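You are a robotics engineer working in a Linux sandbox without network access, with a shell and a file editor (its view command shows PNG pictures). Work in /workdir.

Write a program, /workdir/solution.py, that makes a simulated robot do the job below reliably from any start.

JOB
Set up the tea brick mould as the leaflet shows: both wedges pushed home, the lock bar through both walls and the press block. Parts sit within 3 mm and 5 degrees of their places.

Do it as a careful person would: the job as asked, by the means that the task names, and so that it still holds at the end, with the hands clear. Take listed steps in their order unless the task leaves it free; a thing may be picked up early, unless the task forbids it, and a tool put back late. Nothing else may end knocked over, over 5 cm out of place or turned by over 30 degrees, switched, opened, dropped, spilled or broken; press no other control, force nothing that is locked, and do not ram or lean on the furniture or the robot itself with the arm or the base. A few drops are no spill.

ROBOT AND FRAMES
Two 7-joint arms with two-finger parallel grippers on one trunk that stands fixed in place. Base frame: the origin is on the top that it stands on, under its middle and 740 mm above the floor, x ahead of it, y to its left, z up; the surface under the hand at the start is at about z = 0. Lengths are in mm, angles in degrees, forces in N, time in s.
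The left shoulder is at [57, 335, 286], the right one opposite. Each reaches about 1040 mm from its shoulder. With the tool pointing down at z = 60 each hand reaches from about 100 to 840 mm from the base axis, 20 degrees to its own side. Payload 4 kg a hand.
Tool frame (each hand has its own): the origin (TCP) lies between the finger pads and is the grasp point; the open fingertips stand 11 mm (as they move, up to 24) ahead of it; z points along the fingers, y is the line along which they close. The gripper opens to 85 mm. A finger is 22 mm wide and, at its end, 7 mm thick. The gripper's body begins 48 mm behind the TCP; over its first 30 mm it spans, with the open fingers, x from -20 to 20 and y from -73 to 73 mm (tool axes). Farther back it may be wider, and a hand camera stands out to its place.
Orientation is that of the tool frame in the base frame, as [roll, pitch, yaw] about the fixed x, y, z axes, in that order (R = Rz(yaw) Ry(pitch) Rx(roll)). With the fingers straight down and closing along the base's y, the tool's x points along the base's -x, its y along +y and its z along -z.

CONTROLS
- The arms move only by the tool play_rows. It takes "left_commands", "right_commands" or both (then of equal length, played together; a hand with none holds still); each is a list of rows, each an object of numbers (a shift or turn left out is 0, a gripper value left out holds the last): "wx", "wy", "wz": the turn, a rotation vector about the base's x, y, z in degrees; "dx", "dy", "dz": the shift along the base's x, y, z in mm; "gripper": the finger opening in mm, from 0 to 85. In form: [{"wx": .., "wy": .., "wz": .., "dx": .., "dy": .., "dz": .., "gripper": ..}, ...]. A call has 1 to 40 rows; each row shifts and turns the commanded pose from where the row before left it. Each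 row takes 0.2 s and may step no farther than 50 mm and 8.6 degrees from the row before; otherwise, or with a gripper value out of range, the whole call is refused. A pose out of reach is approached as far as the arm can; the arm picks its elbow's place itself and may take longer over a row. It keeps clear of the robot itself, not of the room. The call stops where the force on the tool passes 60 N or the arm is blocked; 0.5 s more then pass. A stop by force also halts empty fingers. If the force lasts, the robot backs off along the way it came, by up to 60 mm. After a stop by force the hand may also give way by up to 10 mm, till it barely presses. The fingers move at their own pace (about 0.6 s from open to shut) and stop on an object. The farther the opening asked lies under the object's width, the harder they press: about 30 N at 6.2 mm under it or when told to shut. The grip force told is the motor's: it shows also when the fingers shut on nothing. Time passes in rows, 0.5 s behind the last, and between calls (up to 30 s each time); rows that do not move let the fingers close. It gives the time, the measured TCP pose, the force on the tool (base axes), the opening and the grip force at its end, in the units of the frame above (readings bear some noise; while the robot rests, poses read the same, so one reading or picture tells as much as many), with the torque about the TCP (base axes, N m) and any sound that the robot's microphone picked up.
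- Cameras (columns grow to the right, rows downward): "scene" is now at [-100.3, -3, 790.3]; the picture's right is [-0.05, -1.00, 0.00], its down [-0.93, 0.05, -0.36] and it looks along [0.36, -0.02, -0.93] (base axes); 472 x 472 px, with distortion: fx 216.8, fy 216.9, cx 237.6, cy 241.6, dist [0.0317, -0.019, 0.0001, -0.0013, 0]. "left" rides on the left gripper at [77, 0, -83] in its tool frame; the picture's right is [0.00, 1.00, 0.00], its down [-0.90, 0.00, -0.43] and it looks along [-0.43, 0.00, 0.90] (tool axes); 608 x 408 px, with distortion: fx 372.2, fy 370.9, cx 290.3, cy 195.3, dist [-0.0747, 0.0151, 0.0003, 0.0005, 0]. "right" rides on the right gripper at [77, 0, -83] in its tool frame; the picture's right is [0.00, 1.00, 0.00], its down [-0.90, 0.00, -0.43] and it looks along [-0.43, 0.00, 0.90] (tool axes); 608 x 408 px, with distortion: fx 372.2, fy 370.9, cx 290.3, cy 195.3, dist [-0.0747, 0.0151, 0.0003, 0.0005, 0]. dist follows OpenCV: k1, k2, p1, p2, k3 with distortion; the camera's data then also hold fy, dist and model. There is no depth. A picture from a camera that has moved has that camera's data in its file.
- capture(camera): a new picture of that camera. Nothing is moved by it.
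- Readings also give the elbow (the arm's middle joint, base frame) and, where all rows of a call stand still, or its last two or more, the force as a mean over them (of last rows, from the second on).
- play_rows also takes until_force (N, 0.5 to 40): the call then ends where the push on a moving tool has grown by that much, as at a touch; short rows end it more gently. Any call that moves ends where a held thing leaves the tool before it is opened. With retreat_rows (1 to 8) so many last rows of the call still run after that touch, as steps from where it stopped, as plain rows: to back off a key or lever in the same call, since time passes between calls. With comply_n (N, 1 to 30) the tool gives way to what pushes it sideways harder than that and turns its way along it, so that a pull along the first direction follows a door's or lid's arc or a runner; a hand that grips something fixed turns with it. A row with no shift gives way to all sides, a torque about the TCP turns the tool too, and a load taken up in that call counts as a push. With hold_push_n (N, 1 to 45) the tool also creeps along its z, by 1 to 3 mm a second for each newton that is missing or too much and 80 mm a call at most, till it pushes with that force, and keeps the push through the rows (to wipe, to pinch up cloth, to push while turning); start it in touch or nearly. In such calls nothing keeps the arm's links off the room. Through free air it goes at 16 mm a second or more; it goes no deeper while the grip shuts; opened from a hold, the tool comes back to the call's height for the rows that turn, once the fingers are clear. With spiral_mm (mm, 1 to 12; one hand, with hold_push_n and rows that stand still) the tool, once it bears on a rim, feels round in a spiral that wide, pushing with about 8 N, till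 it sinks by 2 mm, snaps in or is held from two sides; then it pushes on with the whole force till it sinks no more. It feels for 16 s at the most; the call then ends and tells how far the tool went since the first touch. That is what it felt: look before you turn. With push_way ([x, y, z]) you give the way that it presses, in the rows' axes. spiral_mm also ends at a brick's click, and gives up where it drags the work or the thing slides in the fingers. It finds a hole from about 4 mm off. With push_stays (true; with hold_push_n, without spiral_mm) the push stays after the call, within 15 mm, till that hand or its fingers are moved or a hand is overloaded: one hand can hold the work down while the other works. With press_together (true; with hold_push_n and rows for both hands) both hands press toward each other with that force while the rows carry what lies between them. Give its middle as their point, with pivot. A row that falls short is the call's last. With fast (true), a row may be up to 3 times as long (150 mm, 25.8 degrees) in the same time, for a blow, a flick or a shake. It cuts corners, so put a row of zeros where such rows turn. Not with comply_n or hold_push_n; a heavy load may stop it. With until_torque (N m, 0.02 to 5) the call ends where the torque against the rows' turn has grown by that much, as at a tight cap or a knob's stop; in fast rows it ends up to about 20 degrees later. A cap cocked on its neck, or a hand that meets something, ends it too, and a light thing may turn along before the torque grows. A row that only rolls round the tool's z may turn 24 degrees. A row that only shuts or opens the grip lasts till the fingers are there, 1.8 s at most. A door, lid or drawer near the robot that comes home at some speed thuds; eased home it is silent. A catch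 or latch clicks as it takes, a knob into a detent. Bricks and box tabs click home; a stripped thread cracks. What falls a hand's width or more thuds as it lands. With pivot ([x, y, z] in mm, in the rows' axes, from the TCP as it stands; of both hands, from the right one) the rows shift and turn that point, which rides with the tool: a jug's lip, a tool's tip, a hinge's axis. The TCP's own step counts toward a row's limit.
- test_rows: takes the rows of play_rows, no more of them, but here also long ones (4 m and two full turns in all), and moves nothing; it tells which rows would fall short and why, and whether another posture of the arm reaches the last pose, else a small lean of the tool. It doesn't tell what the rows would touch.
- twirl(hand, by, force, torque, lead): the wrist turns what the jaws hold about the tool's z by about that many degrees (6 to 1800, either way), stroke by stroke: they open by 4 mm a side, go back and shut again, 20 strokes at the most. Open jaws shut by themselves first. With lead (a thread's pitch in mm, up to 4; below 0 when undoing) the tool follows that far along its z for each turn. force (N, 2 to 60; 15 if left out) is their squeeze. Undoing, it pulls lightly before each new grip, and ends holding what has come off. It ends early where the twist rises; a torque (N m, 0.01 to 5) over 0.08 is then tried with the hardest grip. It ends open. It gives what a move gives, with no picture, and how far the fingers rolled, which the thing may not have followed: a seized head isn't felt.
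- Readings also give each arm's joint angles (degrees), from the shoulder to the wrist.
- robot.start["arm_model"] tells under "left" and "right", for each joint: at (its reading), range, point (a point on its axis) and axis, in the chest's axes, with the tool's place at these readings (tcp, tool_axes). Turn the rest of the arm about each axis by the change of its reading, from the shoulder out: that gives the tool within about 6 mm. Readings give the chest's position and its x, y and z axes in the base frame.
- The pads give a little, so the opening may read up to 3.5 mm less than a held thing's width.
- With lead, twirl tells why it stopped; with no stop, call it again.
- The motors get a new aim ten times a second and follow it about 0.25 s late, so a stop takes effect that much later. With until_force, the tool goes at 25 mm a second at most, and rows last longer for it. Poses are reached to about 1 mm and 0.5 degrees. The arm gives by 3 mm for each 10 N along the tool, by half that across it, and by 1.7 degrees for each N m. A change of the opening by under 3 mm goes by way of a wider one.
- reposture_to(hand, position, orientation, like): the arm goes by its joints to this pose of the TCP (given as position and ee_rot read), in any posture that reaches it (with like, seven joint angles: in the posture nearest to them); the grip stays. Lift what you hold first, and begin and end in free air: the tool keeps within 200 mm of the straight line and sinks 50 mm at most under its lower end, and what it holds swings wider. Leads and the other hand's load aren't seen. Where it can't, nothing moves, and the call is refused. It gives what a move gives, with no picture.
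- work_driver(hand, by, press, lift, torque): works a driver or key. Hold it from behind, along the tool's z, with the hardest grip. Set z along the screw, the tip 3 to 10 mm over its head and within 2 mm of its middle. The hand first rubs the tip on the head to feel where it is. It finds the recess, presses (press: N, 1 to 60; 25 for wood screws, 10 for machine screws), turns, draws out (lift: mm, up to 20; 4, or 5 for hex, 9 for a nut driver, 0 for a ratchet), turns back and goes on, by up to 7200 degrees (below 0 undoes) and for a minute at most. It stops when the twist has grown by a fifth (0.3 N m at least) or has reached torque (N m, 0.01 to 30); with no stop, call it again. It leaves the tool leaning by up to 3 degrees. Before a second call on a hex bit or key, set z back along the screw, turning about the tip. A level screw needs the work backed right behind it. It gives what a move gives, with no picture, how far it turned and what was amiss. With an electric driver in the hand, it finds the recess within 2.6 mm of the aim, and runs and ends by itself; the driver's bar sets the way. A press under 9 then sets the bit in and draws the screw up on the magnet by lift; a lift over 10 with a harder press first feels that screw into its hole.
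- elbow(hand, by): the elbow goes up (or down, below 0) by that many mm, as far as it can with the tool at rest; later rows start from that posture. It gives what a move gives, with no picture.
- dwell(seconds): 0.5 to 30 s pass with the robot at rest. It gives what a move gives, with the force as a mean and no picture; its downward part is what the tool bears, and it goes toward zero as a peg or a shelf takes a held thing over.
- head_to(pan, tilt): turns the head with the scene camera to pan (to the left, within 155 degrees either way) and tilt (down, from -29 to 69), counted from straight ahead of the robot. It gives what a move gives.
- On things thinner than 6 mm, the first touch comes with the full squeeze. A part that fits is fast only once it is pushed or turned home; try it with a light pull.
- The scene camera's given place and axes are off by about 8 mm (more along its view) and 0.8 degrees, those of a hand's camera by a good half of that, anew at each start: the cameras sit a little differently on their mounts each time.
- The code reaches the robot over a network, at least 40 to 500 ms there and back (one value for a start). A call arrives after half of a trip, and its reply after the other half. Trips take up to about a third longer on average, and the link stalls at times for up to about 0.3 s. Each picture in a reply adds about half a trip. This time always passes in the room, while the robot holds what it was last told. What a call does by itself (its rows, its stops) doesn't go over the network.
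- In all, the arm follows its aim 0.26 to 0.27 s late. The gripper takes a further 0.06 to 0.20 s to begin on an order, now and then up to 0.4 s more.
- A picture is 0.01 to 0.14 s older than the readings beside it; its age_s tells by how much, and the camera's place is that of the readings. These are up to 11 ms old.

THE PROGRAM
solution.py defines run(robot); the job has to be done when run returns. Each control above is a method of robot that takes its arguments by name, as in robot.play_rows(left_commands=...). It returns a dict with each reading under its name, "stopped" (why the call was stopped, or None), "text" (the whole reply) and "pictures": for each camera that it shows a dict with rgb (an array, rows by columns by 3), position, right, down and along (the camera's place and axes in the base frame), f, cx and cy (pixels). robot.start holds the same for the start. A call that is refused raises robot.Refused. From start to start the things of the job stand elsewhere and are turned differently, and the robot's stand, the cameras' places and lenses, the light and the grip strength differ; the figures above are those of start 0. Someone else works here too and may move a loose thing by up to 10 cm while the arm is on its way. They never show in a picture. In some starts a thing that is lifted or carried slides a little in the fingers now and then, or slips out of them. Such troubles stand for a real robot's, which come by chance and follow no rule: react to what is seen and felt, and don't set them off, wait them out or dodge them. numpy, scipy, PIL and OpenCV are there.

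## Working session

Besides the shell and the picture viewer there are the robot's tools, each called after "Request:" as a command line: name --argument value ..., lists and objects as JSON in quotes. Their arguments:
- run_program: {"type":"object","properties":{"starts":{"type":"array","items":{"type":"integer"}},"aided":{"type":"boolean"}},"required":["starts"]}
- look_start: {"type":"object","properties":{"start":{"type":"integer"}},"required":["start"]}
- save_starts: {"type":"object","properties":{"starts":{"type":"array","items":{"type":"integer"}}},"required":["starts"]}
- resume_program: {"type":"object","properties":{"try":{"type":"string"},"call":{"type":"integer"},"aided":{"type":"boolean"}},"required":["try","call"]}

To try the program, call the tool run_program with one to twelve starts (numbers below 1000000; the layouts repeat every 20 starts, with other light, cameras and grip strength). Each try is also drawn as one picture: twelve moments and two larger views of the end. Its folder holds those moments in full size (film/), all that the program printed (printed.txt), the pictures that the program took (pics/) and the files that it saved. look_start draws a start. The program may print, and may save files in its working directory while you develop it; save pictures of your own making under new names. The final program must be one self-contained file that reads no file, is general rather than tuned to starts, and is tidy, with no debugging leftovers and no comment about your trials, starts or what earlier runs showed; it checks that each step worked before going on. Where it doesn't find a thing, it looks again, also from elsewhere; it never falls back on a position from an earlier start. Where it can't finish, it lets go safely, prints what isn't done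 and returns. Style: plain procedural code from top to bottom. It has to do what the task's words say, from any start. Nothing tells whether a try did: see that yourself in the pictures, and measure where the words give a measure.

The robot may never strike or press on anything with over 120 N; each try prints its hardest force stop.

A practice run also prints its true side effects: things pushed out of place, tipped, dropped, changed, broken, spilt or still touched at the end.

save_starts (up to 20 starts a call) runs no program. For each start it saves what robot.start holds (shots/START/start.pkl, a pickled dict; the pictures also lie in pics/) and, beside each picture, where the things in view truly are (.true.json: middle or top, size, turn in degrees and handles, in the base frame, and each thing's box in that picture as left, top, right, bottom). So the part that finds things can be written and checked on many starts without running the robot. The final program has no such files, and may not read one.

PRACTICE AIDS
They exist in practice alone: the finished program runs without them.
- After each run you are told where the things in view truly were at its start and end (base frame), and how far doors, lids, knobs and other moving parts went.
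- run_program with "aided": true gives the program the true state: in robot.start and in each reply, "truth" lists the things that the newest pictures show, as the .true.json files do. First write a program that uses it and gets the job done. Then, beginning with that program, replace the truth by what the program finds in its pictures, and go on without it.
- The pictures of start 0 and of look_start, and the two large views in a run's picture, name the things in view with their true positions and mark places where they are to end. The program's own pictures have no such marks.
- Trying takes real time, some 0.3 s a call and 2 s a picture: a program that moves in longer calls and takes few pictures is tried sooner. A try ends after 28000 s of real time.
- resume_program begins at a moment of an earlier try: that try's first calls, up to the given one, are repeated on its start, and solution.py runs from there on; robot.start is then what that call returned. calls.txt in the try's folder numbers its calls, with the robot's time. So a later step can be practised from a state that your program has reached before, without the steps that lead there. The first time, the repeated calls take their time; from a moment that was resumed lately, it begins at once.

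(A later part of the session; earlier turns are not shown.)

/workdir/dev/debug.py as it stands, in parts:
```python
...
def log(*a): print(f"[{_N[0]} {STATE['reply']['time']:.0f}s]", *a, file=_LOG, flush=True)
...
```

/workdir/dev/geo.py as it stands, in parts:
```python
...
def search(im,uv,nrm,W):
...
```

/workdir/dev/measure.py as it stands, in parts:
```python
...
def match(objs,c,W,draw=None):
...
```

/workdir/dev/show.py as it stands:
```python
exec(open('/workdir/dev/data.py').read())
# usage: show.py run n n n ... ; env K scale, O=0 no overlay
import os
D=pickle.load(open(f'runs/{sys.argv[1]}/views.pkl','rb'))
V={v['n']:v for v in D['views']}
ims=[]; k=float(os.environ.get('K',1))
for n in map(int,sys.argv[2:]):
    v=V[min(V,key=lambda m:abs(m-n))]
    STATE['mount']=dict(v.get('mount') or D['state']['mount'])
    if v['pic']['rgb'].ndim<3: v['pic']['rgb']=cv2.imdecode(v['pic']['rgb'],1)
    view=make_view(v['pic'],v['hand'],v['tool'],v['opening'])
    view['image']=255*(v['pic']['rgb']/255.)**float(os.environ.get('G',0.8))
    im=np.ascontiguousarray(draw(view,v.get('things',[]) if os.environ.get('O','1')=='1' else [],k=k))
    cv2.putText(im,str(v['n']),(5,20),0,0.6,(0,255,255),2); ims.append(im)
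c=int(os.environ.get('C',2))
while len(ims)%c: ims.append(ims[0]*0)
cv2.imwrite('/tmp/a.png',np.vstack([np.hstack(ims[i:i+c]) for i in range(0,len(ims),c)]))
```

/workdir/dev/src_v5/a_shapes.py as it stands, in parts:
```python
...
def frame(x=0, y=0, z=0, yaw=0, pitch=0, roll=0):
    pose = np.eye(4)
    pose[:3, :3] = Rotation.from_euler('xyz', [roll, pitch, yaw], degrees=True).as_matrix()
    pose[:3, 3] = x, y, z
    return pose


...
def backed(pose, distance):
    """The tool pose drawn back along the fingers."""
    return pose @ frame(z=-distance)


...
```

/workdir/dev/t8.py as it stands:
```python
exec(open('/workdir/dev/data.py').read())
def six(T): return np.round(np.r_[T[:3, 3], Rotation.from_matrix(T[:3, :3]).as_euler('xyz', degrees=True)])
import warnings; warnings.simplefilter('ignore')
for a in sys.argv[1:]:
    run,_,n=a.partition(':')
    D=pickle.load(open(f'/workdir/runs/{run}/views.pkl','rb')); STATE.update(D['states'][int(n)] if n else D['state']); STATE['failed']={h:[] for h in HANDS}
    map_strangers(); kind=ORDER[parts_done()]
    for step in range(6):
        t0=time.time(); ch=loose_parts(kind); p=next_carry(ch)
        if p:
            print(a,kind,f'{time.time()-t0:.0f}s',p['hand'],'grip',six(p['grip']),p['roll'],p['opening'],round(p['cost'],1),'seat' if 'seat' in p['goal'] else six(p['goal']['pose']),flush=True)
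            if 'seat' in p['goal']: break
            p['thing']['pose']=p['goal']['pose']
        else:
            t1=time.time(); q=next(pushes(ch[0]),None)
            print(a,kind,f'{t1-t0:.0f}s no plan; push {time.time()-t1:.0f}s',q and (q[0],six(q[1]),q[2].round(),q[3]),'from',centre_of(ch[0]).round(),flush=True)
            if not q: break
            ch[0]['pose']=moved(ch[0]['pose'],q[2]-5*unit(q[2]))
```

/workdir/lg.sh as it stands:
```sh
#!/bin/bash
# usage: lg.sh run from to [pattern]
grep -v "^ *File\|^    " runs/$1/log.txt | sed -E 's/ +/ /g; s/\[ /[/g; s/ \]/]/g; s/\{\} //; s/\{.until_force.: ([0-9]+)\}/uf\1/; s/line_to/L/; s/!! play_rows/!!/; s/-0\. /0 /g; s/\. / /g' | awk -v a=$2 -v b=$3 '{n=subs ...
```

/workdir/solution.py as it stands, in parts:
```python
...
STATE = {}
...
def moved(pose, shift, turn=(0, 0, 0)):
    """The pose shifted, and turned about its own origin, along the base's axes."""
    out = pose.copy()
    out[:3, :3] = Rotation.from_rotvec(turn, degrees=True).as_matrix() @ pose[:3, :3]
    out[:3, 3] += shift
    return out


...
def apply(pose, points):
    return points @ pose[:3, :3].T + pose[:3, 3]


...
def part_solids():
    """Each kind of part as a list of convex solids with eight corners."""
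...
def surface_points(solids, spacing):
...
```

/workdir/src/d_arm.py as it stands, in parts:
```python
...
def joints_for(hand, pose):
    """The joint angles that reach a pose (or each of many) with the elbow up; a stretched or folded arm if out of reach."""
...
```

```bash
cd /workdir && W=230 ./lg.sh 031_start107 0 2000 "SETBACK|====|DROP|find_anyhow|push_clear|REFUSED" | cut -c1-230 | head -70
```

```text
[31 102s] next_carry ==== plate right grip [0 0 24.8 180 0 180.] roll 0 op 68 cost 3.0 seat 0
[41 159s] pick SETBACK the fingers did not close on the plate
[55 207s] next_carry ==== plate right grip [0 0 24.8 180 0 180.] roll 0 op 68 cost 3.2 seat 0
[67 257s] ######## DROP plate [73.9 244.7 87.5 -2.9 2.9 50.]
[128 493s] find_anyhow plate spot [42 138 3] [27.3 166.7 0 0 -0.3 137.6] 0.87 truth [([27.0, 167.0, 6.0], 137.0, 0)] middle [27.4 166.6 5.3]
[128 493s] next_carry ==== plate right grip [0.1 0 24.8 180 -0.3 180.] roll 0 op 68 cost 2.7 seat 0
[153 561s] next_carry ==== long wall left grip [0 0 68.7 180 0 0.] roll 0 op 31 cost -1.0 seat 0
[167 605s] ######## DROP long wall [-95.4 -28.5 100.3 -0.4 -1.5 -175.2]
[222 814s] find_anyhow long wall spot [258 -42 3] [286 -85.5 6.9 89.6 0 -78.7] 0.85 truth [([284.0, 272.0, 36.0], -65.0, 0), ([251.0, -92.0, 8.0], -79.0, 90)] middle [250.8 -92.5 7.1]
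[242 910s] find_anyhow long wall spot [288 258 21] [283.9 272.1 0 0 0.1 -65.3] 0.86 truth [([284.0, 272.0, 36.0], -65.0, 0), ([251.0, -92.0, 8.0], -79.0, 90)] middle [283.9 272.1 35.9]
[242 910s] next_carry ==== long wall right grip [0 0 68.7 180 0.1 180.] roll 0 op 31 cost -1.0 seat 0
[266 976s] next_carry ==== long wall right grip [-12.1 14.5 35.9 90 0 40.] roll 0 op 85 cost 9.6 stage [359.7 -295.3 64.7 0 90 0.]
[283 1078s] next_carry ==== long wall right grip [12.7 0 63.5 180 -50 0.] roll 0 op 31 cost 6.4 stage [395.2 364.7 -0.2 0 0 30.]
[290 1107s] pick SETBACK the fingers met something on their way to the long wall
[352 1331s] find_anyhow long wall spot [468 186 39] None truth [([300.0, 74.0, 46.0], -94.0, 0), ([453.0, -299.0, 65.0], -172.0, 90)]
[376 1448s] find_anyhow long wall spot [432 -294 21] [417.3 -294.8 64.9 -42.8 90 -49.4] 0.79 truth [([300.0, 74.0, 46.0], -94.0, 0), ([453.0, -299.0, 65.0], -172.0, 90)] middle [453 -298.9 64.9]
[376 1448s] next_carry ==== long wall right grip [12.7 0 63.5 180 -50 0.] roll 0 op 31 cost 8.2 stage [394.7 -295 -0.2 0 0 -90.]
[404 1564s] next_carry ==== long wall right grip [0 0 68.7 180 0 0.] roll 0 op 31 cost -1.0 seat 0
[427 1619s] next_carry ==== short wall left grip [0 0 39.7 180 0 180.] roll 0 op 28 cost -1.0 seat 0
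[441 1658s] ######## DROP short wall [-131.6 -108.9 83.5 1.3 -0.6 16.9]
[500 1865s] find_anyhow short wall spot [360 -48 9] [364.1 -62.1 0.1 0 0 -77.7] 0.87 truth [([346.0, 215.0, 18.0], 3.0, 0), ([364.0, -62.0, 18.0], -168.0, 0)] middle [364.2 -62.1 18.]
[521 1950s] find_anyhow short wall spot [342 228 3] [346.6 215.2 0 -0.1 0 93.5] 0.84 truth [([346.0, 215.0, 18.0], 3.0, 0), ([364.0, -62.0, 18.0], -168.0, 0)] middle [346.6 215.2 17.9]
[521 1950s] next_carry ==== short wall left grip [0 0 39.7 180 0 0.] roll 0 op 28 cost -1.0 seat 0
[551 2013s] next_carry ==== short wall right grip [0 0 39.7 180 0 0.] roll 0 op 28 cost -1.0 seat 0
[577 2079s] next_carry ==== wedge right grip [0 8 46.9 180 0 90.] roll 0 op 56 cost 0.6 seat 0
[608 2153s] next_carry ==== wedge left grip [0 8 46.9 180 0 90.] roll 0 op 56 cost 1.2 seat 0
[623 2196s] ######## DROP wedge [-71.4 45.6 111.4 -8.3 2 37.6]
[685 2414s] find_anyhow wedge spot [66 36 3] [50.1 58.3 3.3 -83.1 1.1 176.8] 0.71 truth [([316.0, 72.0, 37.0], -94.0, 0), ([49.0, 39.0, 6.0], 177.0, 83)] middle [49 39.5 5.6]
[685 2414s] next_carry ==== NO PLAN wedge[50.1 58.3 3.3 -83.1 1.1 176.8]
[698 2486s] push_clear done
[759 2711s] find_anyhow wedge spot [60 36 3] None truth [([316.0, 72.0, 37.0], -94.0, 0), ([44.0, 39.0, 6.0], 177.0, 83)]
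[780 2794s] find_anyhow wedge spot [66 42 63] [44.7 57.8 4.2 -84.5 0.3 176.6] 0.71 truth [([316.0, 72.0, 37.0], -94.0, 0), ([44.0, 39.0, 6.0], 177.0, 83)] middle [43.6 39 6.1]
[780 2794s] next_carry ==== NO PLAN wedge[44.7 57.8 4.2 -84.5 0.3 176.6]
[791 2863s] push_clear done
[852 3085s] find_anyhow wedge spot [54 42 9] None truth [([316.0, 72.0, 37.0], -94.0, 0), ([29.0, 26.0, 6.0], 178.0, 83)]
[874 3163s] find_anyhow wedge spot [468 72 51] None truth [([316.0, 72.0, 37.0], -94.0, 0), ([29.0, 26.0, 6.0], 178.0, 83)]
[894 3240s] find_anyhow wedge spot [516 72 129] None truth [([316.0, 72.0, 37.0], -94.0, 0), ([29.0, 26.0, 6.0], 178.0, 83)]
[914 3325s] find_anyhow wedge spot [66 24 69] None truth [([316.0, 72.0, 37.0], -94.0, 0), ([29.0, 26.0, 6.0], 178.0, 83)]
[934 3406s] find_anyhow wedge spot [510 180 117] None truth [([316.0, 72.0, 37.0], -94.0, 0), ([29.0, 26.0, 6.0], 178.0, 83)]
[989 3621s] find_anyhow wedge spot [54 42 3] None truth [([316.0, 72.0, 37.0], -94.0, 0), ([29.0, 26.0, 6.0], 178.0, 83)]
[1008 3699s] find_anyhow wedge spot [516 72 129] None truth [([316.0, 72.0, 37.0], -94.0, 0), ([29.0, 26.0, 6.0], 178.0, 83)]
[1031 3781s] find_anyhow wedge spot [468 66 45] None truth [([316.0, 72.0, 37.0], -94.0, 0), ([29.0, 26.0, 6.0], 178.0, 83)]
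[1052 3866s] find_anyhow wedge spot [66 30 63] None truth [([316.0, 72.0, 37.0], -94.0, 0), ([29.0, 26.0, 6.0], 178.0, 83)]
[1071 3950s] find_anyhow wedge spot [516 210 129] None truth [([316.0, 72.0, 37.0], -94.0, 0), ([29.0, 26.0, 6.0], 178.0, 83)]
[1126 4159s] find_anyhow wedge spot [54 42 15] None truth [([316.0, 72.0, 37.0], -94.0, 0), ([29.0, 26.0, 6.0], 178.0, 83)]
[1149 4240s] find_anyhow wedge spot [468 72 45] None truth [([316.0, 72.0, 37.0], -94.0, 0), ([29.0, 26.0, 6.0], 178.0, 83)]
[1169 4318s] find_anyhow wedge spot [516 72 129] None truth [([316.0, 72.0, 37.0], -94.0, 0), ([29.0, 26.0, 6.0], 178.0, 83)]
[1189 4399s] find_anyhow wedge spot [510 180 117] None truth [([316.0, 72.0, 37.0], -94.0, 0), ([29.0, 26.0, 6.0], 178.0, 83)]
[1209 4482s] find_anyhow wedge spot [66 18 75] None truth [([316.0, 72.0, 37.0], -94.0, 0), ([29.0, 26.0, 6.0], 178.0, 83)]
[1265 4701s] find_anyhow wedge spot [54 42 3] None truth [([316.0, 72.0, 37.0], -94.0, 0), ([29.0, 26.0, 6.0], 178.0, 83)]
[1284 4780s] find_anyhow wedge spot [516 72 129] None truth [([316.0, 72.0, 37.0], -94.0, 0), ([29.0, 26.0, 6.0], 178.0, 83)]
[1304 4862s] find_anyhow wedge spot [66 24 63] None truth [([316.0, 72.0, 37.0], -94.0, 0), ([29.0, 26.0, 6.0], 178.0, 83)]
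[1327 4945s] find_anyhow wedge spot [468 72 45] None truth [([316.0, 72.0, 37.0], -94.0, 0), ([29.0, 26.0, 6.0], 178.0, 83)]
[1346 5027s] find_anyhow wedge spot [84 24 123] None truth [([316.0, 72.0, 37.0], -94.0, 0), ([29.0, 26.0, 6.0], 178.0, 83)]
```

```bash
cd /workdir && W=200 ./lg.sh 031_start115 300 2000 "SETBACK|====|DROP|find_anyhow|push_clear|REFUSED|!! touch \[.*[0-9]{2}" | grep -v "find_anyhow.*None" | cut -c1-200 | head -70
```

```text
[356 1090s] find_anyhow short wall spot [276 156 21] [280.3 158.7 -0.2 -0.2 -0.1 -154.6] 0.87 truth [([280.0, 159.0, 18.0], 115.0, 0), ([399.0, -336.0, 18.0], 136.0, 0)] middle [280.4 158.7 17.7]
[376 1172s] find_anyhow short wall spot [408 -324 15] [399.6 -336 -0.3 -0.1 -0.3 45.9] 0.88 truth [([280.0, 159.0, 18.0], 115.0, 0), ([399.0, -336.0, 18.0], 136.0, 0)] middle [399.6 -336 17.6]
[376 1172s] next_carry ==== short wall right grip [0 0 39.7 180 -0.1 180.] roll 0 op 28 cost -1.0 seat 0
[405 1240s] next_carry ==== short wall right grip [0.1 0 39.7 180 -0.3 180.] roll 0 op 28 cost -1.0 seat 0
[416 1266s] ######## DROP short wall [-207.7 -99.5 106.3 -3.4 1.6 14.6]
[475 1472s] find_anyhow short wall spot [336 -288 3] [327.4 -270 5.6 89.9 0 63.1] 0.86 truth [([282.0, 26.0, 36.0], 84.0, 0), ([343.0, -278.0, 6.0], -32.0, 90)] middle [343.4 -278.1 5.6]
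[475 1472s] next_carry ==== short wall right grip [0 18.6 32.8 180 -59.9 -90.] roll 0 op 79 cost 8.0 stage [440 305 -0.2 0 0 120.]
[497 1558s] next_carry ==== short wall left grip [0 0 39.7 180 0 180.] roll 0 op 28 cost -1.0 seat 0
[522 1615s] next_carry ==== wedge right grip [0 8 46.9 180 0 90.] roll 0 op 56 cost 0.6 seat 0
[536 1658s] ######## DROP wedge [181.4 8.1 104.1 10.5 -3.4 107.]
[594 1859s] find_anyhow wedge spot [294 144 3] [287.2 168.8 3.3 -83.1 -0.1 -172.4] 0.83 truth [([290.0, 150.0, 6.0], -172.0, 83), ([290.0, -345.0, 19.0], -146.0, 0)] middle [289.6 150.2 5.6]
[614 1940s] find_anyhow wedge spot [288 -342 21] [290.7 -345.5 0.1 0.5 0 -146.2] 0.84 truth [([290.0, 150.0, 6.0], -172.0, 83), ([290.0, -345.0, 19.0], -146.0, 0)] middle [290.6 -345.4 19.]
[614 1940s] next_carry ==== wedge right grip [0 13.9 45.8 180 20.5 90.] roll 0 op 56 cost 2.8 seat 0
[647 2016s] next_carry ==== wedge right grip [0 -19.7 28.9 180 43.1 -90.] roll 0 op 56 cost 6.0 stage [396.1 305.6 -0.2 0 0 -60.]
[655 2040s] pick SETBACK the fingers met something on their way to the wedge
[713 2236s] find_anyhow wedge spot [294 144 3] [287.1 168.7 3.4 -83.1 0.2 -172.5] 0.83 truth [([290.0, 150.0, 6.0], -172.0, 83), ([328.0, -27.0, 37.0], -95.0, 0)] middle [289.5 150.1 5.7]
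[713 2236s] next_carry ==== wedge right grip [0 -19.6 28.9 180 43.1 -90.] roll 0 op 56 cost 8.0 stage [396.1 305.6 -0.2 0 0 -60.]
[722 2268s] pick SETBACK the fingers met something on their way to the wedge
[780 2467s] find_anyhow wedge spot [294 144 3] [287.2 168.7 3.4 -82.9 -0.7 -172.6] 0.82 truth [([290.0, 150.0, 6.0], -172.0, 83), ([328.0, -27.0, 37.0], -95.0, 0)] middle [289.6 150.1 5.7]
[780 2467s] next_carry ==== wedge right grip [0 -19 47.4 180 52.9 -90.] roll 0 op 56 cost 8.2 stage [396.1 305.6 -0.2 0 0 -60.]
[789 2501s] pick SETBACK the fingers met something on their way to the wedge
[847 2702s] find_anyhow wedge spot [294 144 3] [287.1 168.7 3.3 -82.9 -1 -172.6] 0.83 truth [([290.0, 150.0, 6.0], -172.0, 83), ([328.0, -27.0, 37.0], -95.0, 0)] middle [289.5 150.1 5.6]
[847 2702s] next_carry ==== wedge left grip [0 -19.2 37.8 180 52.9 -90.] roll 0 op 56 cost 9.4 stage [395.6 303.9 -0.2 0 0 -150.]
[864 2764s] next_carry ==== wedge left grip [0 8 46.9 180 0 90.] roll 0 op 56 cost 0.6 seat 0
[876 2792s] ######## DROP wedge [162 -21.8 102.2 -0.8 8 60.4]
[933 2987s] find_anyhow wedge spot [360 84 3] [346.3 97.6 3 -81.9 0.8 -120.1] 0.84 truth [([362.0, 88.0, 6.0], -120.0, 83), ([328.0, -27.0, 37.0], -95.0, 0)] middle [362.5 88.2 5.6]
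[933 2987s] next_carry ==== wedge left grip [-0.3 -22.6 18.9 90 0 179.2] roll 0 op 54 cost 1.0 stage [404.3 288.9 2.8 -82.5 0 30.]
[949 3049s] next_carry ==== wedge left grip [0 -18.5 43.1 180 -42.5 90.] roll 0 op 56 cost 8.2 stage [395.6 -356.1 -0.2 0 0 -150.]
[970 3112s] next_carry ==== wedge right grip [0 8 46.9 180 0 90.] roll 0 op 56 cost 0.6 seat 0
[984 3150s] L SETBACK the wedge slipped out of the fingers
[984 3150s] pick SETBACK the wedge slipped out of the fingers
[1044 3352s] find_anyhow wedge spot [396 -354 27] [395.2 -357.4 -0.1 0.9 -0.4 -149.2] 0.88 truth [([395.0, -357.0, 19.0], -149.0, 0), ([328.0, -27.0, 37.0], -95.0, 0)] middle [395.2 -357.1 18.8]
[1044 3352s] next_carry ==== wedge right grip [0 8.3 46.9 180 -0.9 -90.] roll 0 op 56 cost 0.6 seat 0
[1079 3445s] next_carry ==== press block left grip [0 0 62.7 180 0 180.] roll 0 op 30 cost -1.1 seat 0
[1094 3487s] ######## DROP press block [-111.6 4.3 96.4 12.3 0.8 14.9]
[1152 3682s] find_anyhow press block spot [294 -168 3] [272.3 -190.5 28.7 111.5 0 -179.4] 0.84 truth [([272.0, -162.0, 18.0], 1.0, 112)] middle [272 -161.8 17.4]
[1152 3682s] next_carry ==== NO PLAN press block[272.3 -190.5 28.7 111.5 0 -179.4]
[1161 3733s] push_clear done
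[1217 3926s] find_anyhow press block spot [294 -168 3] [272.1 -190.5 28.7 111.5 0 -179.4] 0.82 truth [([272.0, -162.0, 18.0], 1.0, 112)] middle [271.8 -161.8 17.4]
[1217 3926s] next_carry ==== NO PLAN press block[272.1 -190.5 28.7 111.5 0 -179.4]
[1230 3994s] push_clear done
[1287 4190s] find_anyhow press block spot [294 -168 3] [272.1 -190.5 28.5 -111.5 0.1 0.5] 0.83 truth [([272.0, -162.0, 18.0], 1.0, 112)] middle [271.8 -161.8 17.2]
[1287 4190s] next_carry ==== NO PLAN press block[272.1 -190.5 28.5 -111.5 0.1 0.5]
[1296 4247s] push_clear done
[1352 4443s] find_anyhow press block spot [300 -162 3] [272 -190.6 28.7 111.7 -0.1 -179.4] 0.82 truth [([272.0, -162.0, 18.0], 1.0, 112)] middle [271.7 -161.9 17.3]
[1352 4443s] next_carry ==== NO PLAN press block[272 -190.6 28.7 111.7 -0.1 -179.4]
[1365 4505s] push_clear done
[1422 4703s] find_anyhow press block spot [300 -162 3] [272.1 -190.6 28.6 111.6 -0.1 -179.4] 0.83 truth [([272.0, -162.0, 18.0], 1.0, 112)] middle [271.8 -161.9 17.3]
[1422 4703s] next_carry ==== NO PLAN press block[272.1 -190.6 28.6 111.6 -0.1 -179.4]
[1431 4757s] push_clear done
[1487 4952s] find_anyhow press block spot [300 -162 3] [272.1 -190.6 28.7 -111.5 0 0.6] 0.83 truth [([272.0, -162.0, 18.0], 1.0, 112)] middle [271.8 -161.8 17.3]
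[1487 4952s] next_carry ==== NO PLAN press block[272.1 -190.6 28.7 -111.5 0 0.6]
[1500 5018s] push_clear done
```

```bash
cd /workdir && W=170 ./lg.sh 031_start115 647 658; W=170 ./lg.sh 031_start115 785 790;  W=170 ./lg.sh 031_start115 1152 1161 | tail -14; W=170 ./lg.sh 031_start115 1222 1230 | tail -9; W=170 ./lg.sh 031_start115 1292 1296 | tail -8; export OMP_NUM_THREADS=1 OPENBLAS_NUM_THREADS=1; python dev/t8.py 031_start115:1152;  python - <<'E'
import pickle
D=pickle.load(open('/workdir/runs/031_start115/views.pkl','rb')); print([v['n'] for v in D['views'] if 640<v['n']<660 or 1130<v['n']<1165])
D=pickle.load(open('/workdir/runs/031_start107/views.pkl','rb')); print([v['n'] for v in D['views'] if 660<v['n']<690])
E
```

```text
[647 2016s] check_mould 0.83 bed [277.6 -21.6 84.1] sh[0.6 0.1 0 -0.1 0 -0.4] sh[0.1 0.2 0 0 0 -0.6]
[647 2016s] carry True
[647 2016s] next_carry ==== wedge right grip [0 -19.7 28.9 180 43.1 -90.] roll 0 op 56 cost 6.0 stage [396.1 305.6 -0.2 0 0 -60.]
[648 2023s] set_fingers 55.8 -> 55.9 grip 0.0 F [0.0, -0.4, 0.1]
[651 2035s] L () err [-0.2 -0.3 -0.4 0 0 -0.1] F [-0.9, 0.3, 0.9] op 55.9
[652 2036s] L () err [0.1 -0.8 -0.5 0 0.1 -0.] F [-0.3, 0.1, 0.3] op 55.9
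[652 2036s] travel right [297.3 93 86.1 -179.9 -40 97.5] dq 182
[654 2038s] L (5,) uf6 err [-0.3 1.1 0.5 0 0.1 -0.1] F [1.1, -0.3, -0.7] op 55.9
[655 2038s] !! touch [0.4, 0.5, 0.2] []
[655 2040s] L (5,) uf6 err [2.2 -17.1 22.6 -0.1 0 -0.1] F [0.4, 0.5, 0.2] op 55.9
[655 2040s] pick SETBACK the fingers met something on their way to the wedge
[656 2042s] set_fingers 62.9 -> 62.9 grip 0.1 F [0.2, 0.0, 0.4]
[657 2046s] L (5,) uf12 err [1 -0.1 1.1 0 -0.1 0.4] F [1.5, -0.3, 0.9] op 62.9
[658 2048s] L () err [-0.4 -1 -0.8 0 0.1 0.1] F [-0.7, -0.5, 1.4] op 62.9
[786 2496s] L () err [-0.2 -0.6 -0.9 -0.1 0.1 0.2] F [0.5, -0.2, -0.2] op 55.9
[786 2496s] travel right [299.1 85.9 95.7 -179.2 -30 97.] dq 16
[788 2498s] L (5,) uf6 err [-0.2 0.7 0.4 -0.1 0.1 0.] F [0.0, 0.1, 0.2] op 55.9
[789 2498s] !! touch [0.2, -0.2, 0.8] []
[789 2501s] L (5,) uf6 err [0.5 -2.6 4.6 -0.2 0 -0.] F [0.2, -0.2, 0.8] op 55.9
[789 2501s] pick SETBACK the fingers met something on their way to the wedge
[790 2503s] set_fingers 62.9 -> 62.9 grip 0.1 F [-0.1, 0.0, 0.7]
[1152 3682s] find_anyhow press block spot [294 -168 3] [272.3 -190.5 28.7 111.5 0 -179.4] 0.84 truth [([272.0, -162.0, 18.0], 1.0, 112)] middle [272 -161.8 17.4]
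[1152 3682s] look_again 
[1152 3682s] next_carry ==== NO PLAN press block[272.3 -190.5 28.7 111.5 0 -179.4]
[1153 3710s] set_fingers 7.0 -> 5.7 grip 0.1 F [-0.7, -0.4, -0.2]
[1154 3717s] travel left [276.9 -113.2 123.9 -180 0 -95.] dq 0
[1155 3718s] set_fingers 0.0 -> 0.0 grip 19.0 F [0.5, 0.2, 0.3]
[1156 3720s] L (5,) uf6 err [1.2 0.4 1.7 0 -0.3 -0.] F [-0.3, 0.5, 0.5] op 0.0
[1157 3723s] L (5,) uf6 err [-0.5 0.8 -2 0 0.2 -0.] F [0.1, 0.0, -0.8] op 0.0
[1158 3724s] L (5,) uf6 err [-0.5 0 -0.4 0 -0.3 -0.] F [-0.2, 0.0, 1.1] op 0.0
[1159 3727s] L (3,) uf7 err [0.1 0 -0.3 0 -0.3 -0.] F [-0.3, -0.2, 0.1] op 0.0
[1160 3729s] L (3,) uf7 err [-0.1 -1 0.5 0 0 0.] F [0.2, 0.1, -0.1] op 0.0
[1161 3733s] L (5,) uf12 err [-0.1 0.3 0.6 0 0 0.] F [-0.6, -0.4, -0.4] op 0.0
[1161 3733s] push_clear done
[1223 3979s] travel right [276.7 -113.2 123.9 -180 0 -95.] dq 7
[1224 3980s] set_fingers 0.0 -> 0.2 grip 20.0 F [0.6, 0.1, -0.3]
[1225 3982s] L (5,) uf6 err [0.4 -0.1 -0.9 0 0.2 -0.] F [0.6, 0.5, 0.8] op 0.2
[1226 3985s] L (5,) uf6 err [0 0.9 1 0 0.2 -0.] F [0.0, 0.1, -0.3] op 0.2
[1227 3986s] L (5,) uf6 err [-0.5 0.2 0.1 0 0.2 -0.] F [-0.1, -0.4, 0.0] op 0.2
[1228 3989s] L (3,) uf7 err [0.7 -0.1 -0.4 0 0.2 -0.] F [-0.2, 0.7, -0.6] op 0.2
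[1229 3990s] L (3,) uf7 err [-0.3 -0.7 0 0 0 0.] F [0.5, 0.1, -0.4] op 0.2
[1230 3994s] L (5,) uf12 err [1.1 1.1 1 0 0 0.] F [-0.1, 0.3, -0.2] op 0.2
[1230 3994s] push_clear done
[1292 4237s] L (5,) uf6 err [0.1 0.6 0.3 -0.1 -0.1 0.] F [0.2, 0.3, 0.2] op 0.1
[1293 4238s] L (5,) uf6 err [0.1 -0.6 0.1 -0.1 -0.1 0.] F [0.6, -0.4, 1.3] op 0.1
[1294 4241s] L (3,) uf7 err [0.8 1.2 -0.7 -0.1 -0.1 0.] F [-0.5, 0.3, 0.5] op 0.1
[1295 4243s] L (3,) uf7 err [0.8 -0.5 0.4 -0.1 0 -0.] F [-0.2, -0.2, -0.3] op 0.1
[1296 4247s] L (5,) uf12 err [0.4 -0.7 0.6 0.1 0 0.] F [0.7, -0.4, 0.5] op 0.1
[1296 4247s] push_clear done
031_start115:1152 press block 18s no plan; push 5s ('left', array([ 277., -113.,   46., -180.,    0.,  -95.]), array([ -2., -25.,   0.]), False) from [ 272. -168.   20.]
031_start115:1152 press block 6s left grip [ 29.  20.  31. -90.   0. 155.] 0 77.8 12.4 [416. 317.  54.  30. -90.   0.]
031_start115:1152 press block 1s right grip [ 11.   0.  57. 180. -50. 180.] 0 29.7 5.6 [ 395.  305.   -0.    0.    0. -150.]
031_start115:1152 press block 0s left grip [  0.   0.  63. 180.   0. 180.] 0 29.7 -1.1 seat
[647, 653, 1131, 1133, 1135, 1138, 1140, 1142, 1148, 1150, 1152]
[662, 664, 667, 669, 673, 679, 682, 685]
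```

```bash
cd /workdir && export OMP_NUM_THREADS=1 OPENBLAS_NUM_THREADS=1; python dev/show.py 031_start115 653 1152; cp /tmp/a.png /tmp/b.png; python dev/show.py 031_start107 667 673 682 685
```

```text
(no output)
```

View /tmp/b.png

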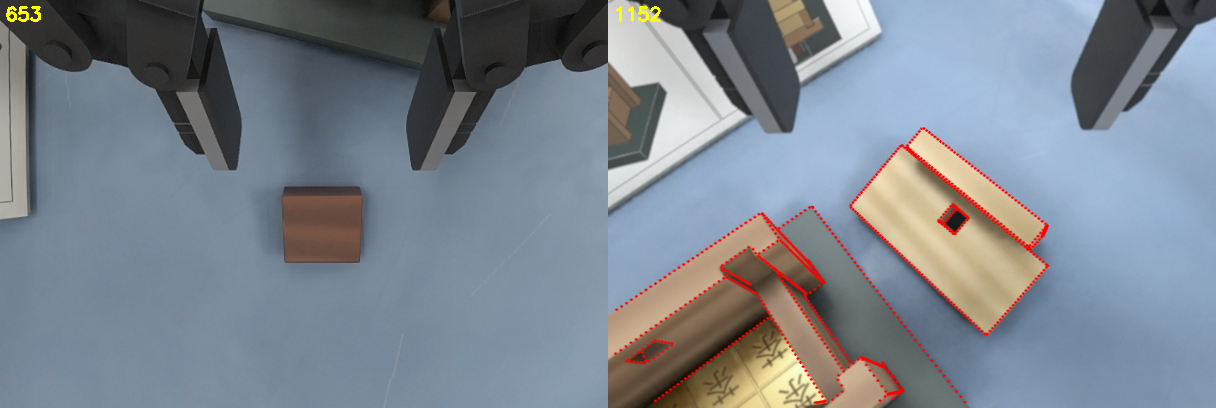

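View /tmp/a.png

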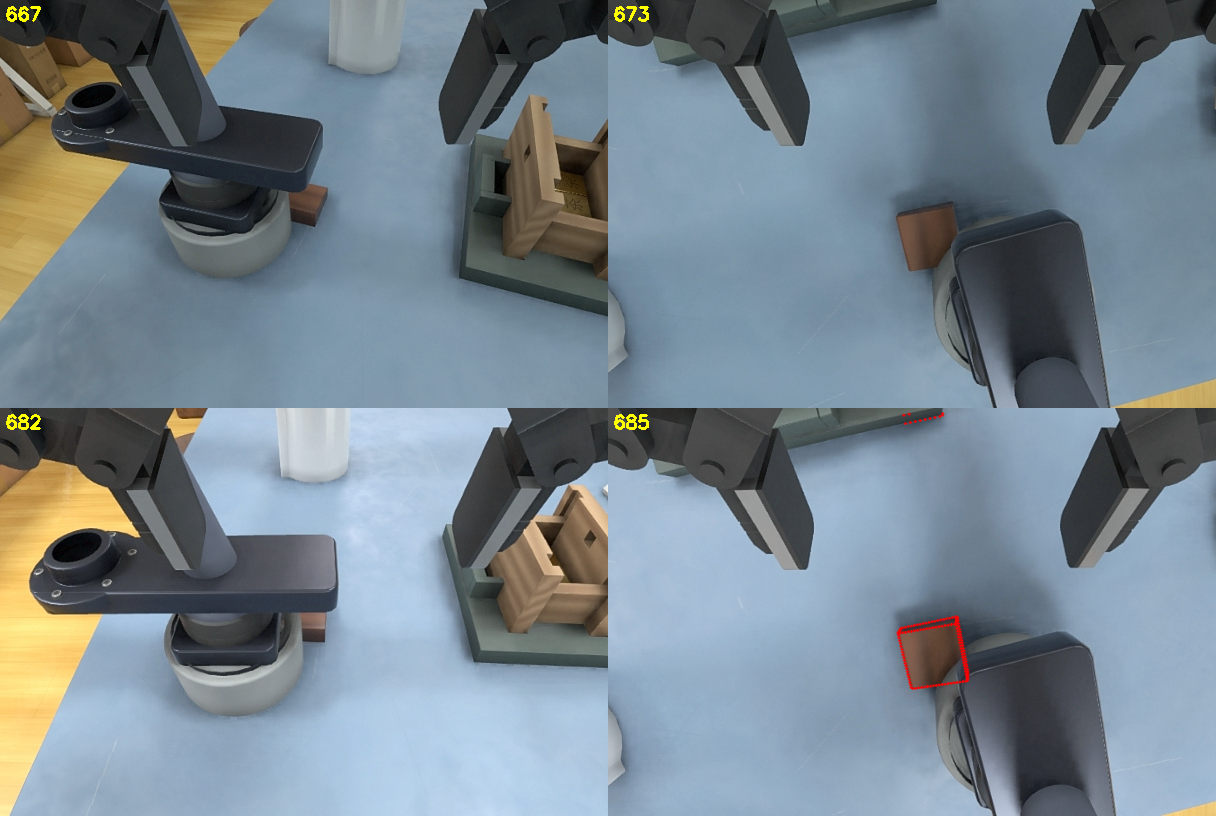

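```bash
cd /workdir && export OMP_NUM_THREADS=1 OPENBLAS_NUM_THREADS=1; cat > /tmp/q.py <<'E'
exec(open('/workdir/dev/data.py').read())
import re,collections
H=collections.Counter(); B=collections.Counter()
for f in sorted(glob.glob('runs/02[0-9]_*/log.txt')+glob.glob('runs/03[0-9]_*/log.txt')):
    L=open(f).read().split('\n')
    for i,l in enumerate(L):
        m=re.match(r'\[(\d+) \d+s\] travel (left|right) \[(.*)\] dq (\d+)',l)
        if not m: continue
        nxt=L[i+1:i+9]
        if not any("'until_force': 6" in x and '(5,)' in x for x in nxt[:3]): continue
        v=list(map(float,m[3].split())); T=frame(*v[:3],v[5],v[4],v[3])
        tilts=[abs(joints_for(m[2],backed(T,-d))[5]) for d in (0,40,78)]
        k=int(min(tilts)//5*5); k=min(k,40)
        bad=any('met something' in x for x in nxt)
        H[k]+=1; B[k]+=bad
        if bad or k<10: print(f.split('/')[1],m[1],m[2],v,np.round(tilts),m[4],'BAD' if bad else '')
print(sorted((k,H[k],B[k]) for k in H))
E
python /tmp/q.py
```

```text
020_start27 256 left [88.7, -172.7, 131.8, 180.0, -25.0, -97.5] [14. 10.  7.] 1 
024_start66 1322 left [300.0, 760.0, 380.0, 180.0, 0.0, 60.0] [94. 87. 80.] 2 BAD
024_start66 1324 right [368.5, -43.7, 81.5, 179.6, -40.0, 3.9] [37. 38. 39.] 181 BAD
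024_start75 254 left [418.5, 314.7, 104.2, -179.0, -10.0, 6.6] [21. 13.  7.] 2 
026_start67 575 left [89.2, -172.6, 131.8, 180.0, -25.0, -97.4] [14. 10.  7.] 2 
026_start75 303 left [398.7, -355.8, 81.4, -179.8, -40.0, -62.2] [7. 7. 9.] 46 
027_start87 224 left [88.8, -172.5, 131.8, 180.0, -25.0, -97.5] [14. 10.  7.] 2 
031_start103 359 left [396.9, 57.6, 118.5, -180.0, 20.0, 120.0] [18. 12.  9.] 7 
031_start107 287 right [473.3, -295.3, 111.7, 180.0, 40.0, 0.0] [97. 90. 83.] 1 BAD
031_start115 652 right [297.3, 93.0, 86.1, -179.9, -40.0, 97.5] [33. 33. 33.] 182 BAD
031_start115 719 right [296.7, 92.9, 86.2, 179.7, -40.0, 97.7] [33. 33. 33.] 182 BAD
031_start115 786 right [299.1, 85.9, 95.7, -179.2, -30.0, 97.0] [25. 23. 22.] 16 BAD
[(5, 6, 0), (10, 10, 0), (15, 43, 0), (20, 98, 1), (25, 126, 0), (30, 114, 2), (35, 86, 1), (40, 420, 2)]
```

```bash
cd /workdir && export OMP_NUM_THREADS=1 OPENBLAS_NUM_THREADS=1; cat dev/handlook.py; grep -l "handlook\|frame(330, 120, 330" runs/*/solution.py; W=150 ./lg.sh 024_start66 1324 1329; W=150 ./lg.sh 031_start115 719 722; cat > /tmp/q.py <<'E'
exec(open('/workdir/dev/data.py').read())
import re
for run,n in (('024_start66',1324),('031_start115',652),('031_start115',719),('031_start115',786)):
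    D=pickle.load(open(f'runs/{run}/views.pkl','rb')); k=max(k for k in D['states'] if isinstance(k,int) and k<=n); STATE.update(D['states'][k])
    L=open(f'runs/{run}/log.txt').read().split('\n'); i=next(i for i,l in enumerate(L) if l.startswith(f'[{n} ') and ' travel ' in l)
    m=re.match(r'\[(\d+) \d+s\] travel (left|right) \[(.*)\] dq',L[i]); v=list(map(float,m[3].split())); T=frame(*v[:3],v[5],v[4],v[3])
    lines=[l for l in L[i+1:i+8] if 'line_to' in l]; j=next(j for j,l in enumerate(L[i+1:i+8]) if 'met something' in l)
    lines=[l for l in L[i+1:i+1+j] if 'line_to' in l]
    err=np.array(list(map(float,re.search(r'err \[(.*?)\]',lines[-1])[1].split())))
    P=moved(backed(T,-(15,74)[len(lines)-1]),err[:3])
    pts=np.vstack([apply(inv(P)@t['pose'],surface_points(part_solids()[t['kind']],2)) for t in STATE['things']])
    print(run,n)
    for z0 in range(-140,-40,10):
        s=pts[(pts[:,2]>z0)&(pts[:,2]<=z0+10)]
        if len(s): a=s[np.hypot(s[:,0],s[:,1]).argmin()]; print('   ',z0,a.round())
    del D
E
python /tmp/q.py
```

```text
def run(robot):
    build_shapes()
    STATE.update(robot=_Robot(robot), reply=robot.start, things=[], load={}, leaflets=np.zeros((0, 3)), aim={hand: np.eye(4) for hand in HANDS}, mount={hand: NOMINAL_MOUNT for hand in HANDS})
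    start_high()
    swing_to('left', frame(330, 120, 330, 90) @ DOWN)
    cam = frame(330, -170, 390) ; cam[:3, :3] = np.transpose([(-1, 0, 0), (0, 0, 1), (0, 1, 0)])
    p = cam @ inv(NOMINAL_MOUNT); log(leeway('right', p), joints_for('right', p))
    swing_to('right', p)
    out = []
    for yaw in (90, 0):
        swing_to('left', frame(330, 120, 330, yaw) @ DOWN)
        for o in (0, 26, 56, 85):
            set_fingers('left', o); set_fingers('left', o)
            look('right'); out.append((_VIEWS[-1], tool_of('left'), reading('left', 'opening')))
    pickle.dump(out, open('hand.pkl', 'wb'))
runs/015_start9/solution.py
[1324 6116s] L () err [-0.8 -1.9 0.7 0.1 -0.1 -0.2] F [-0.6, -0.7, -0.1] op 85.2
[1324 6116s] travel right [368.5 -43.7 81.5 179.6 -40 3.9] dq 181
[1326 6119s] L (5,) uf6 err [1.2 1 -0.5 0.1 0.3 0.4] F [0.3, 0.0, 0.1] op 85.2
[1327 6119s] !! touch [0.8, 0.6, 0.3] []
[1327 6122s] L (5,) uf6 err [-20.2 0.5 26.7 0.1 0.4 0.4] F [0.8, 0.6, 0.3] op 85.2
[1327 6122s] pick SETBACK the fingers met something on their way to the long wall
[1328 6124s] set_fingers 92.2 -> 85.2 grip 0.1 F [-0.9, 0.2, 0.4]
[1329 6128s] L (5,) uf12 err [-0.6 0.1 0.5 0 -0.2 -0.] F [0.7, 0.2, 0.1] op 85.2
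[719 2263s] L () err [-0.4 0.1 -0.1 -0.1 -0.2 -0.1] F [0.5, -1.4, -0.6] op 56.0
[719 2263s] travel right [296.7 92.9 86.2 179.7 -40 97.7] dq 182
[721 2265s] L (5,) uf6 err [0.8 0.3 -0.7 0 -0.2 -0.1] F [-0.1, 0.1, 0.9] op 56.0
[722 2265s] !! touch [-0.5, 0.6, 1.2] []
[722 2268s] L (5,) uf6 err [3.6 -17.2 21.9 -0.3 -0.4 -0.] F [-0.5, 0.6, 1.2] op 56.0
[722 2268s] pick SETBACK the fingers met something on their way to the wedge
024_start66 1324
    -140 [-108.    7. -130.]
    -130 [ -96.    0. -120.]
    -120 [ -84.    4. -110.]
    -110 [ -72.    1. -100.]
    -100 [-60.  -1. -90.]
    -90 [-48.  -4. -80.]
    -80 [-46.   3. -78.]
    -70 [-54.   5. -69.]
    -60 [-61.   7. -60.]
    -50 [-70.   5. -49.]
031_start115 652
    -140 [-109.   -3. -130.]
    -130 [ -97.   -3. -120.]
    -120 [ -85.    2. -110.]
    -110 [ -73.   -2. -100.]
    -100 [-61.   7. -90.]
    -90 [-49.   6. -80.]
    -80 [-46.   7. -77.]
    -70 [-52.   7. -69.]
    -60 [-61.   7. -59.]
    -50 [-69.   7. -50.]
031_start115 719
    -140 [-108.   -6. -130.]
    -130 [ -96.    2. -120.]
    -120 [ -84.    2. -110.]
    -110 [ -72.    3. -100.]
    -100 [-60.   6. -90.]
    -90 [-49.   5. -80.]
    -80 [-45.   6. -77.]
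    -70 [-51.   6. -70.]
    -60 [-60.   6. -59.]
    -50 [-68.   6. -50.]
031_start115 786
    -140 [-135.   -5. -130.]
    -130 [-117.    3. -120.]
    -120 [ -99.    4. -110.]
    -110 [ -82.   -3. -100.]
    -100 [-65.   7. -90.]
    -90 [-48.   7. -80.]
    -80 [-49.   7. -78.]
    -70 [-54.   7. -70.]
    -60 [-60.   7. -59.]
    -50 [-66.   7. -49.]
```

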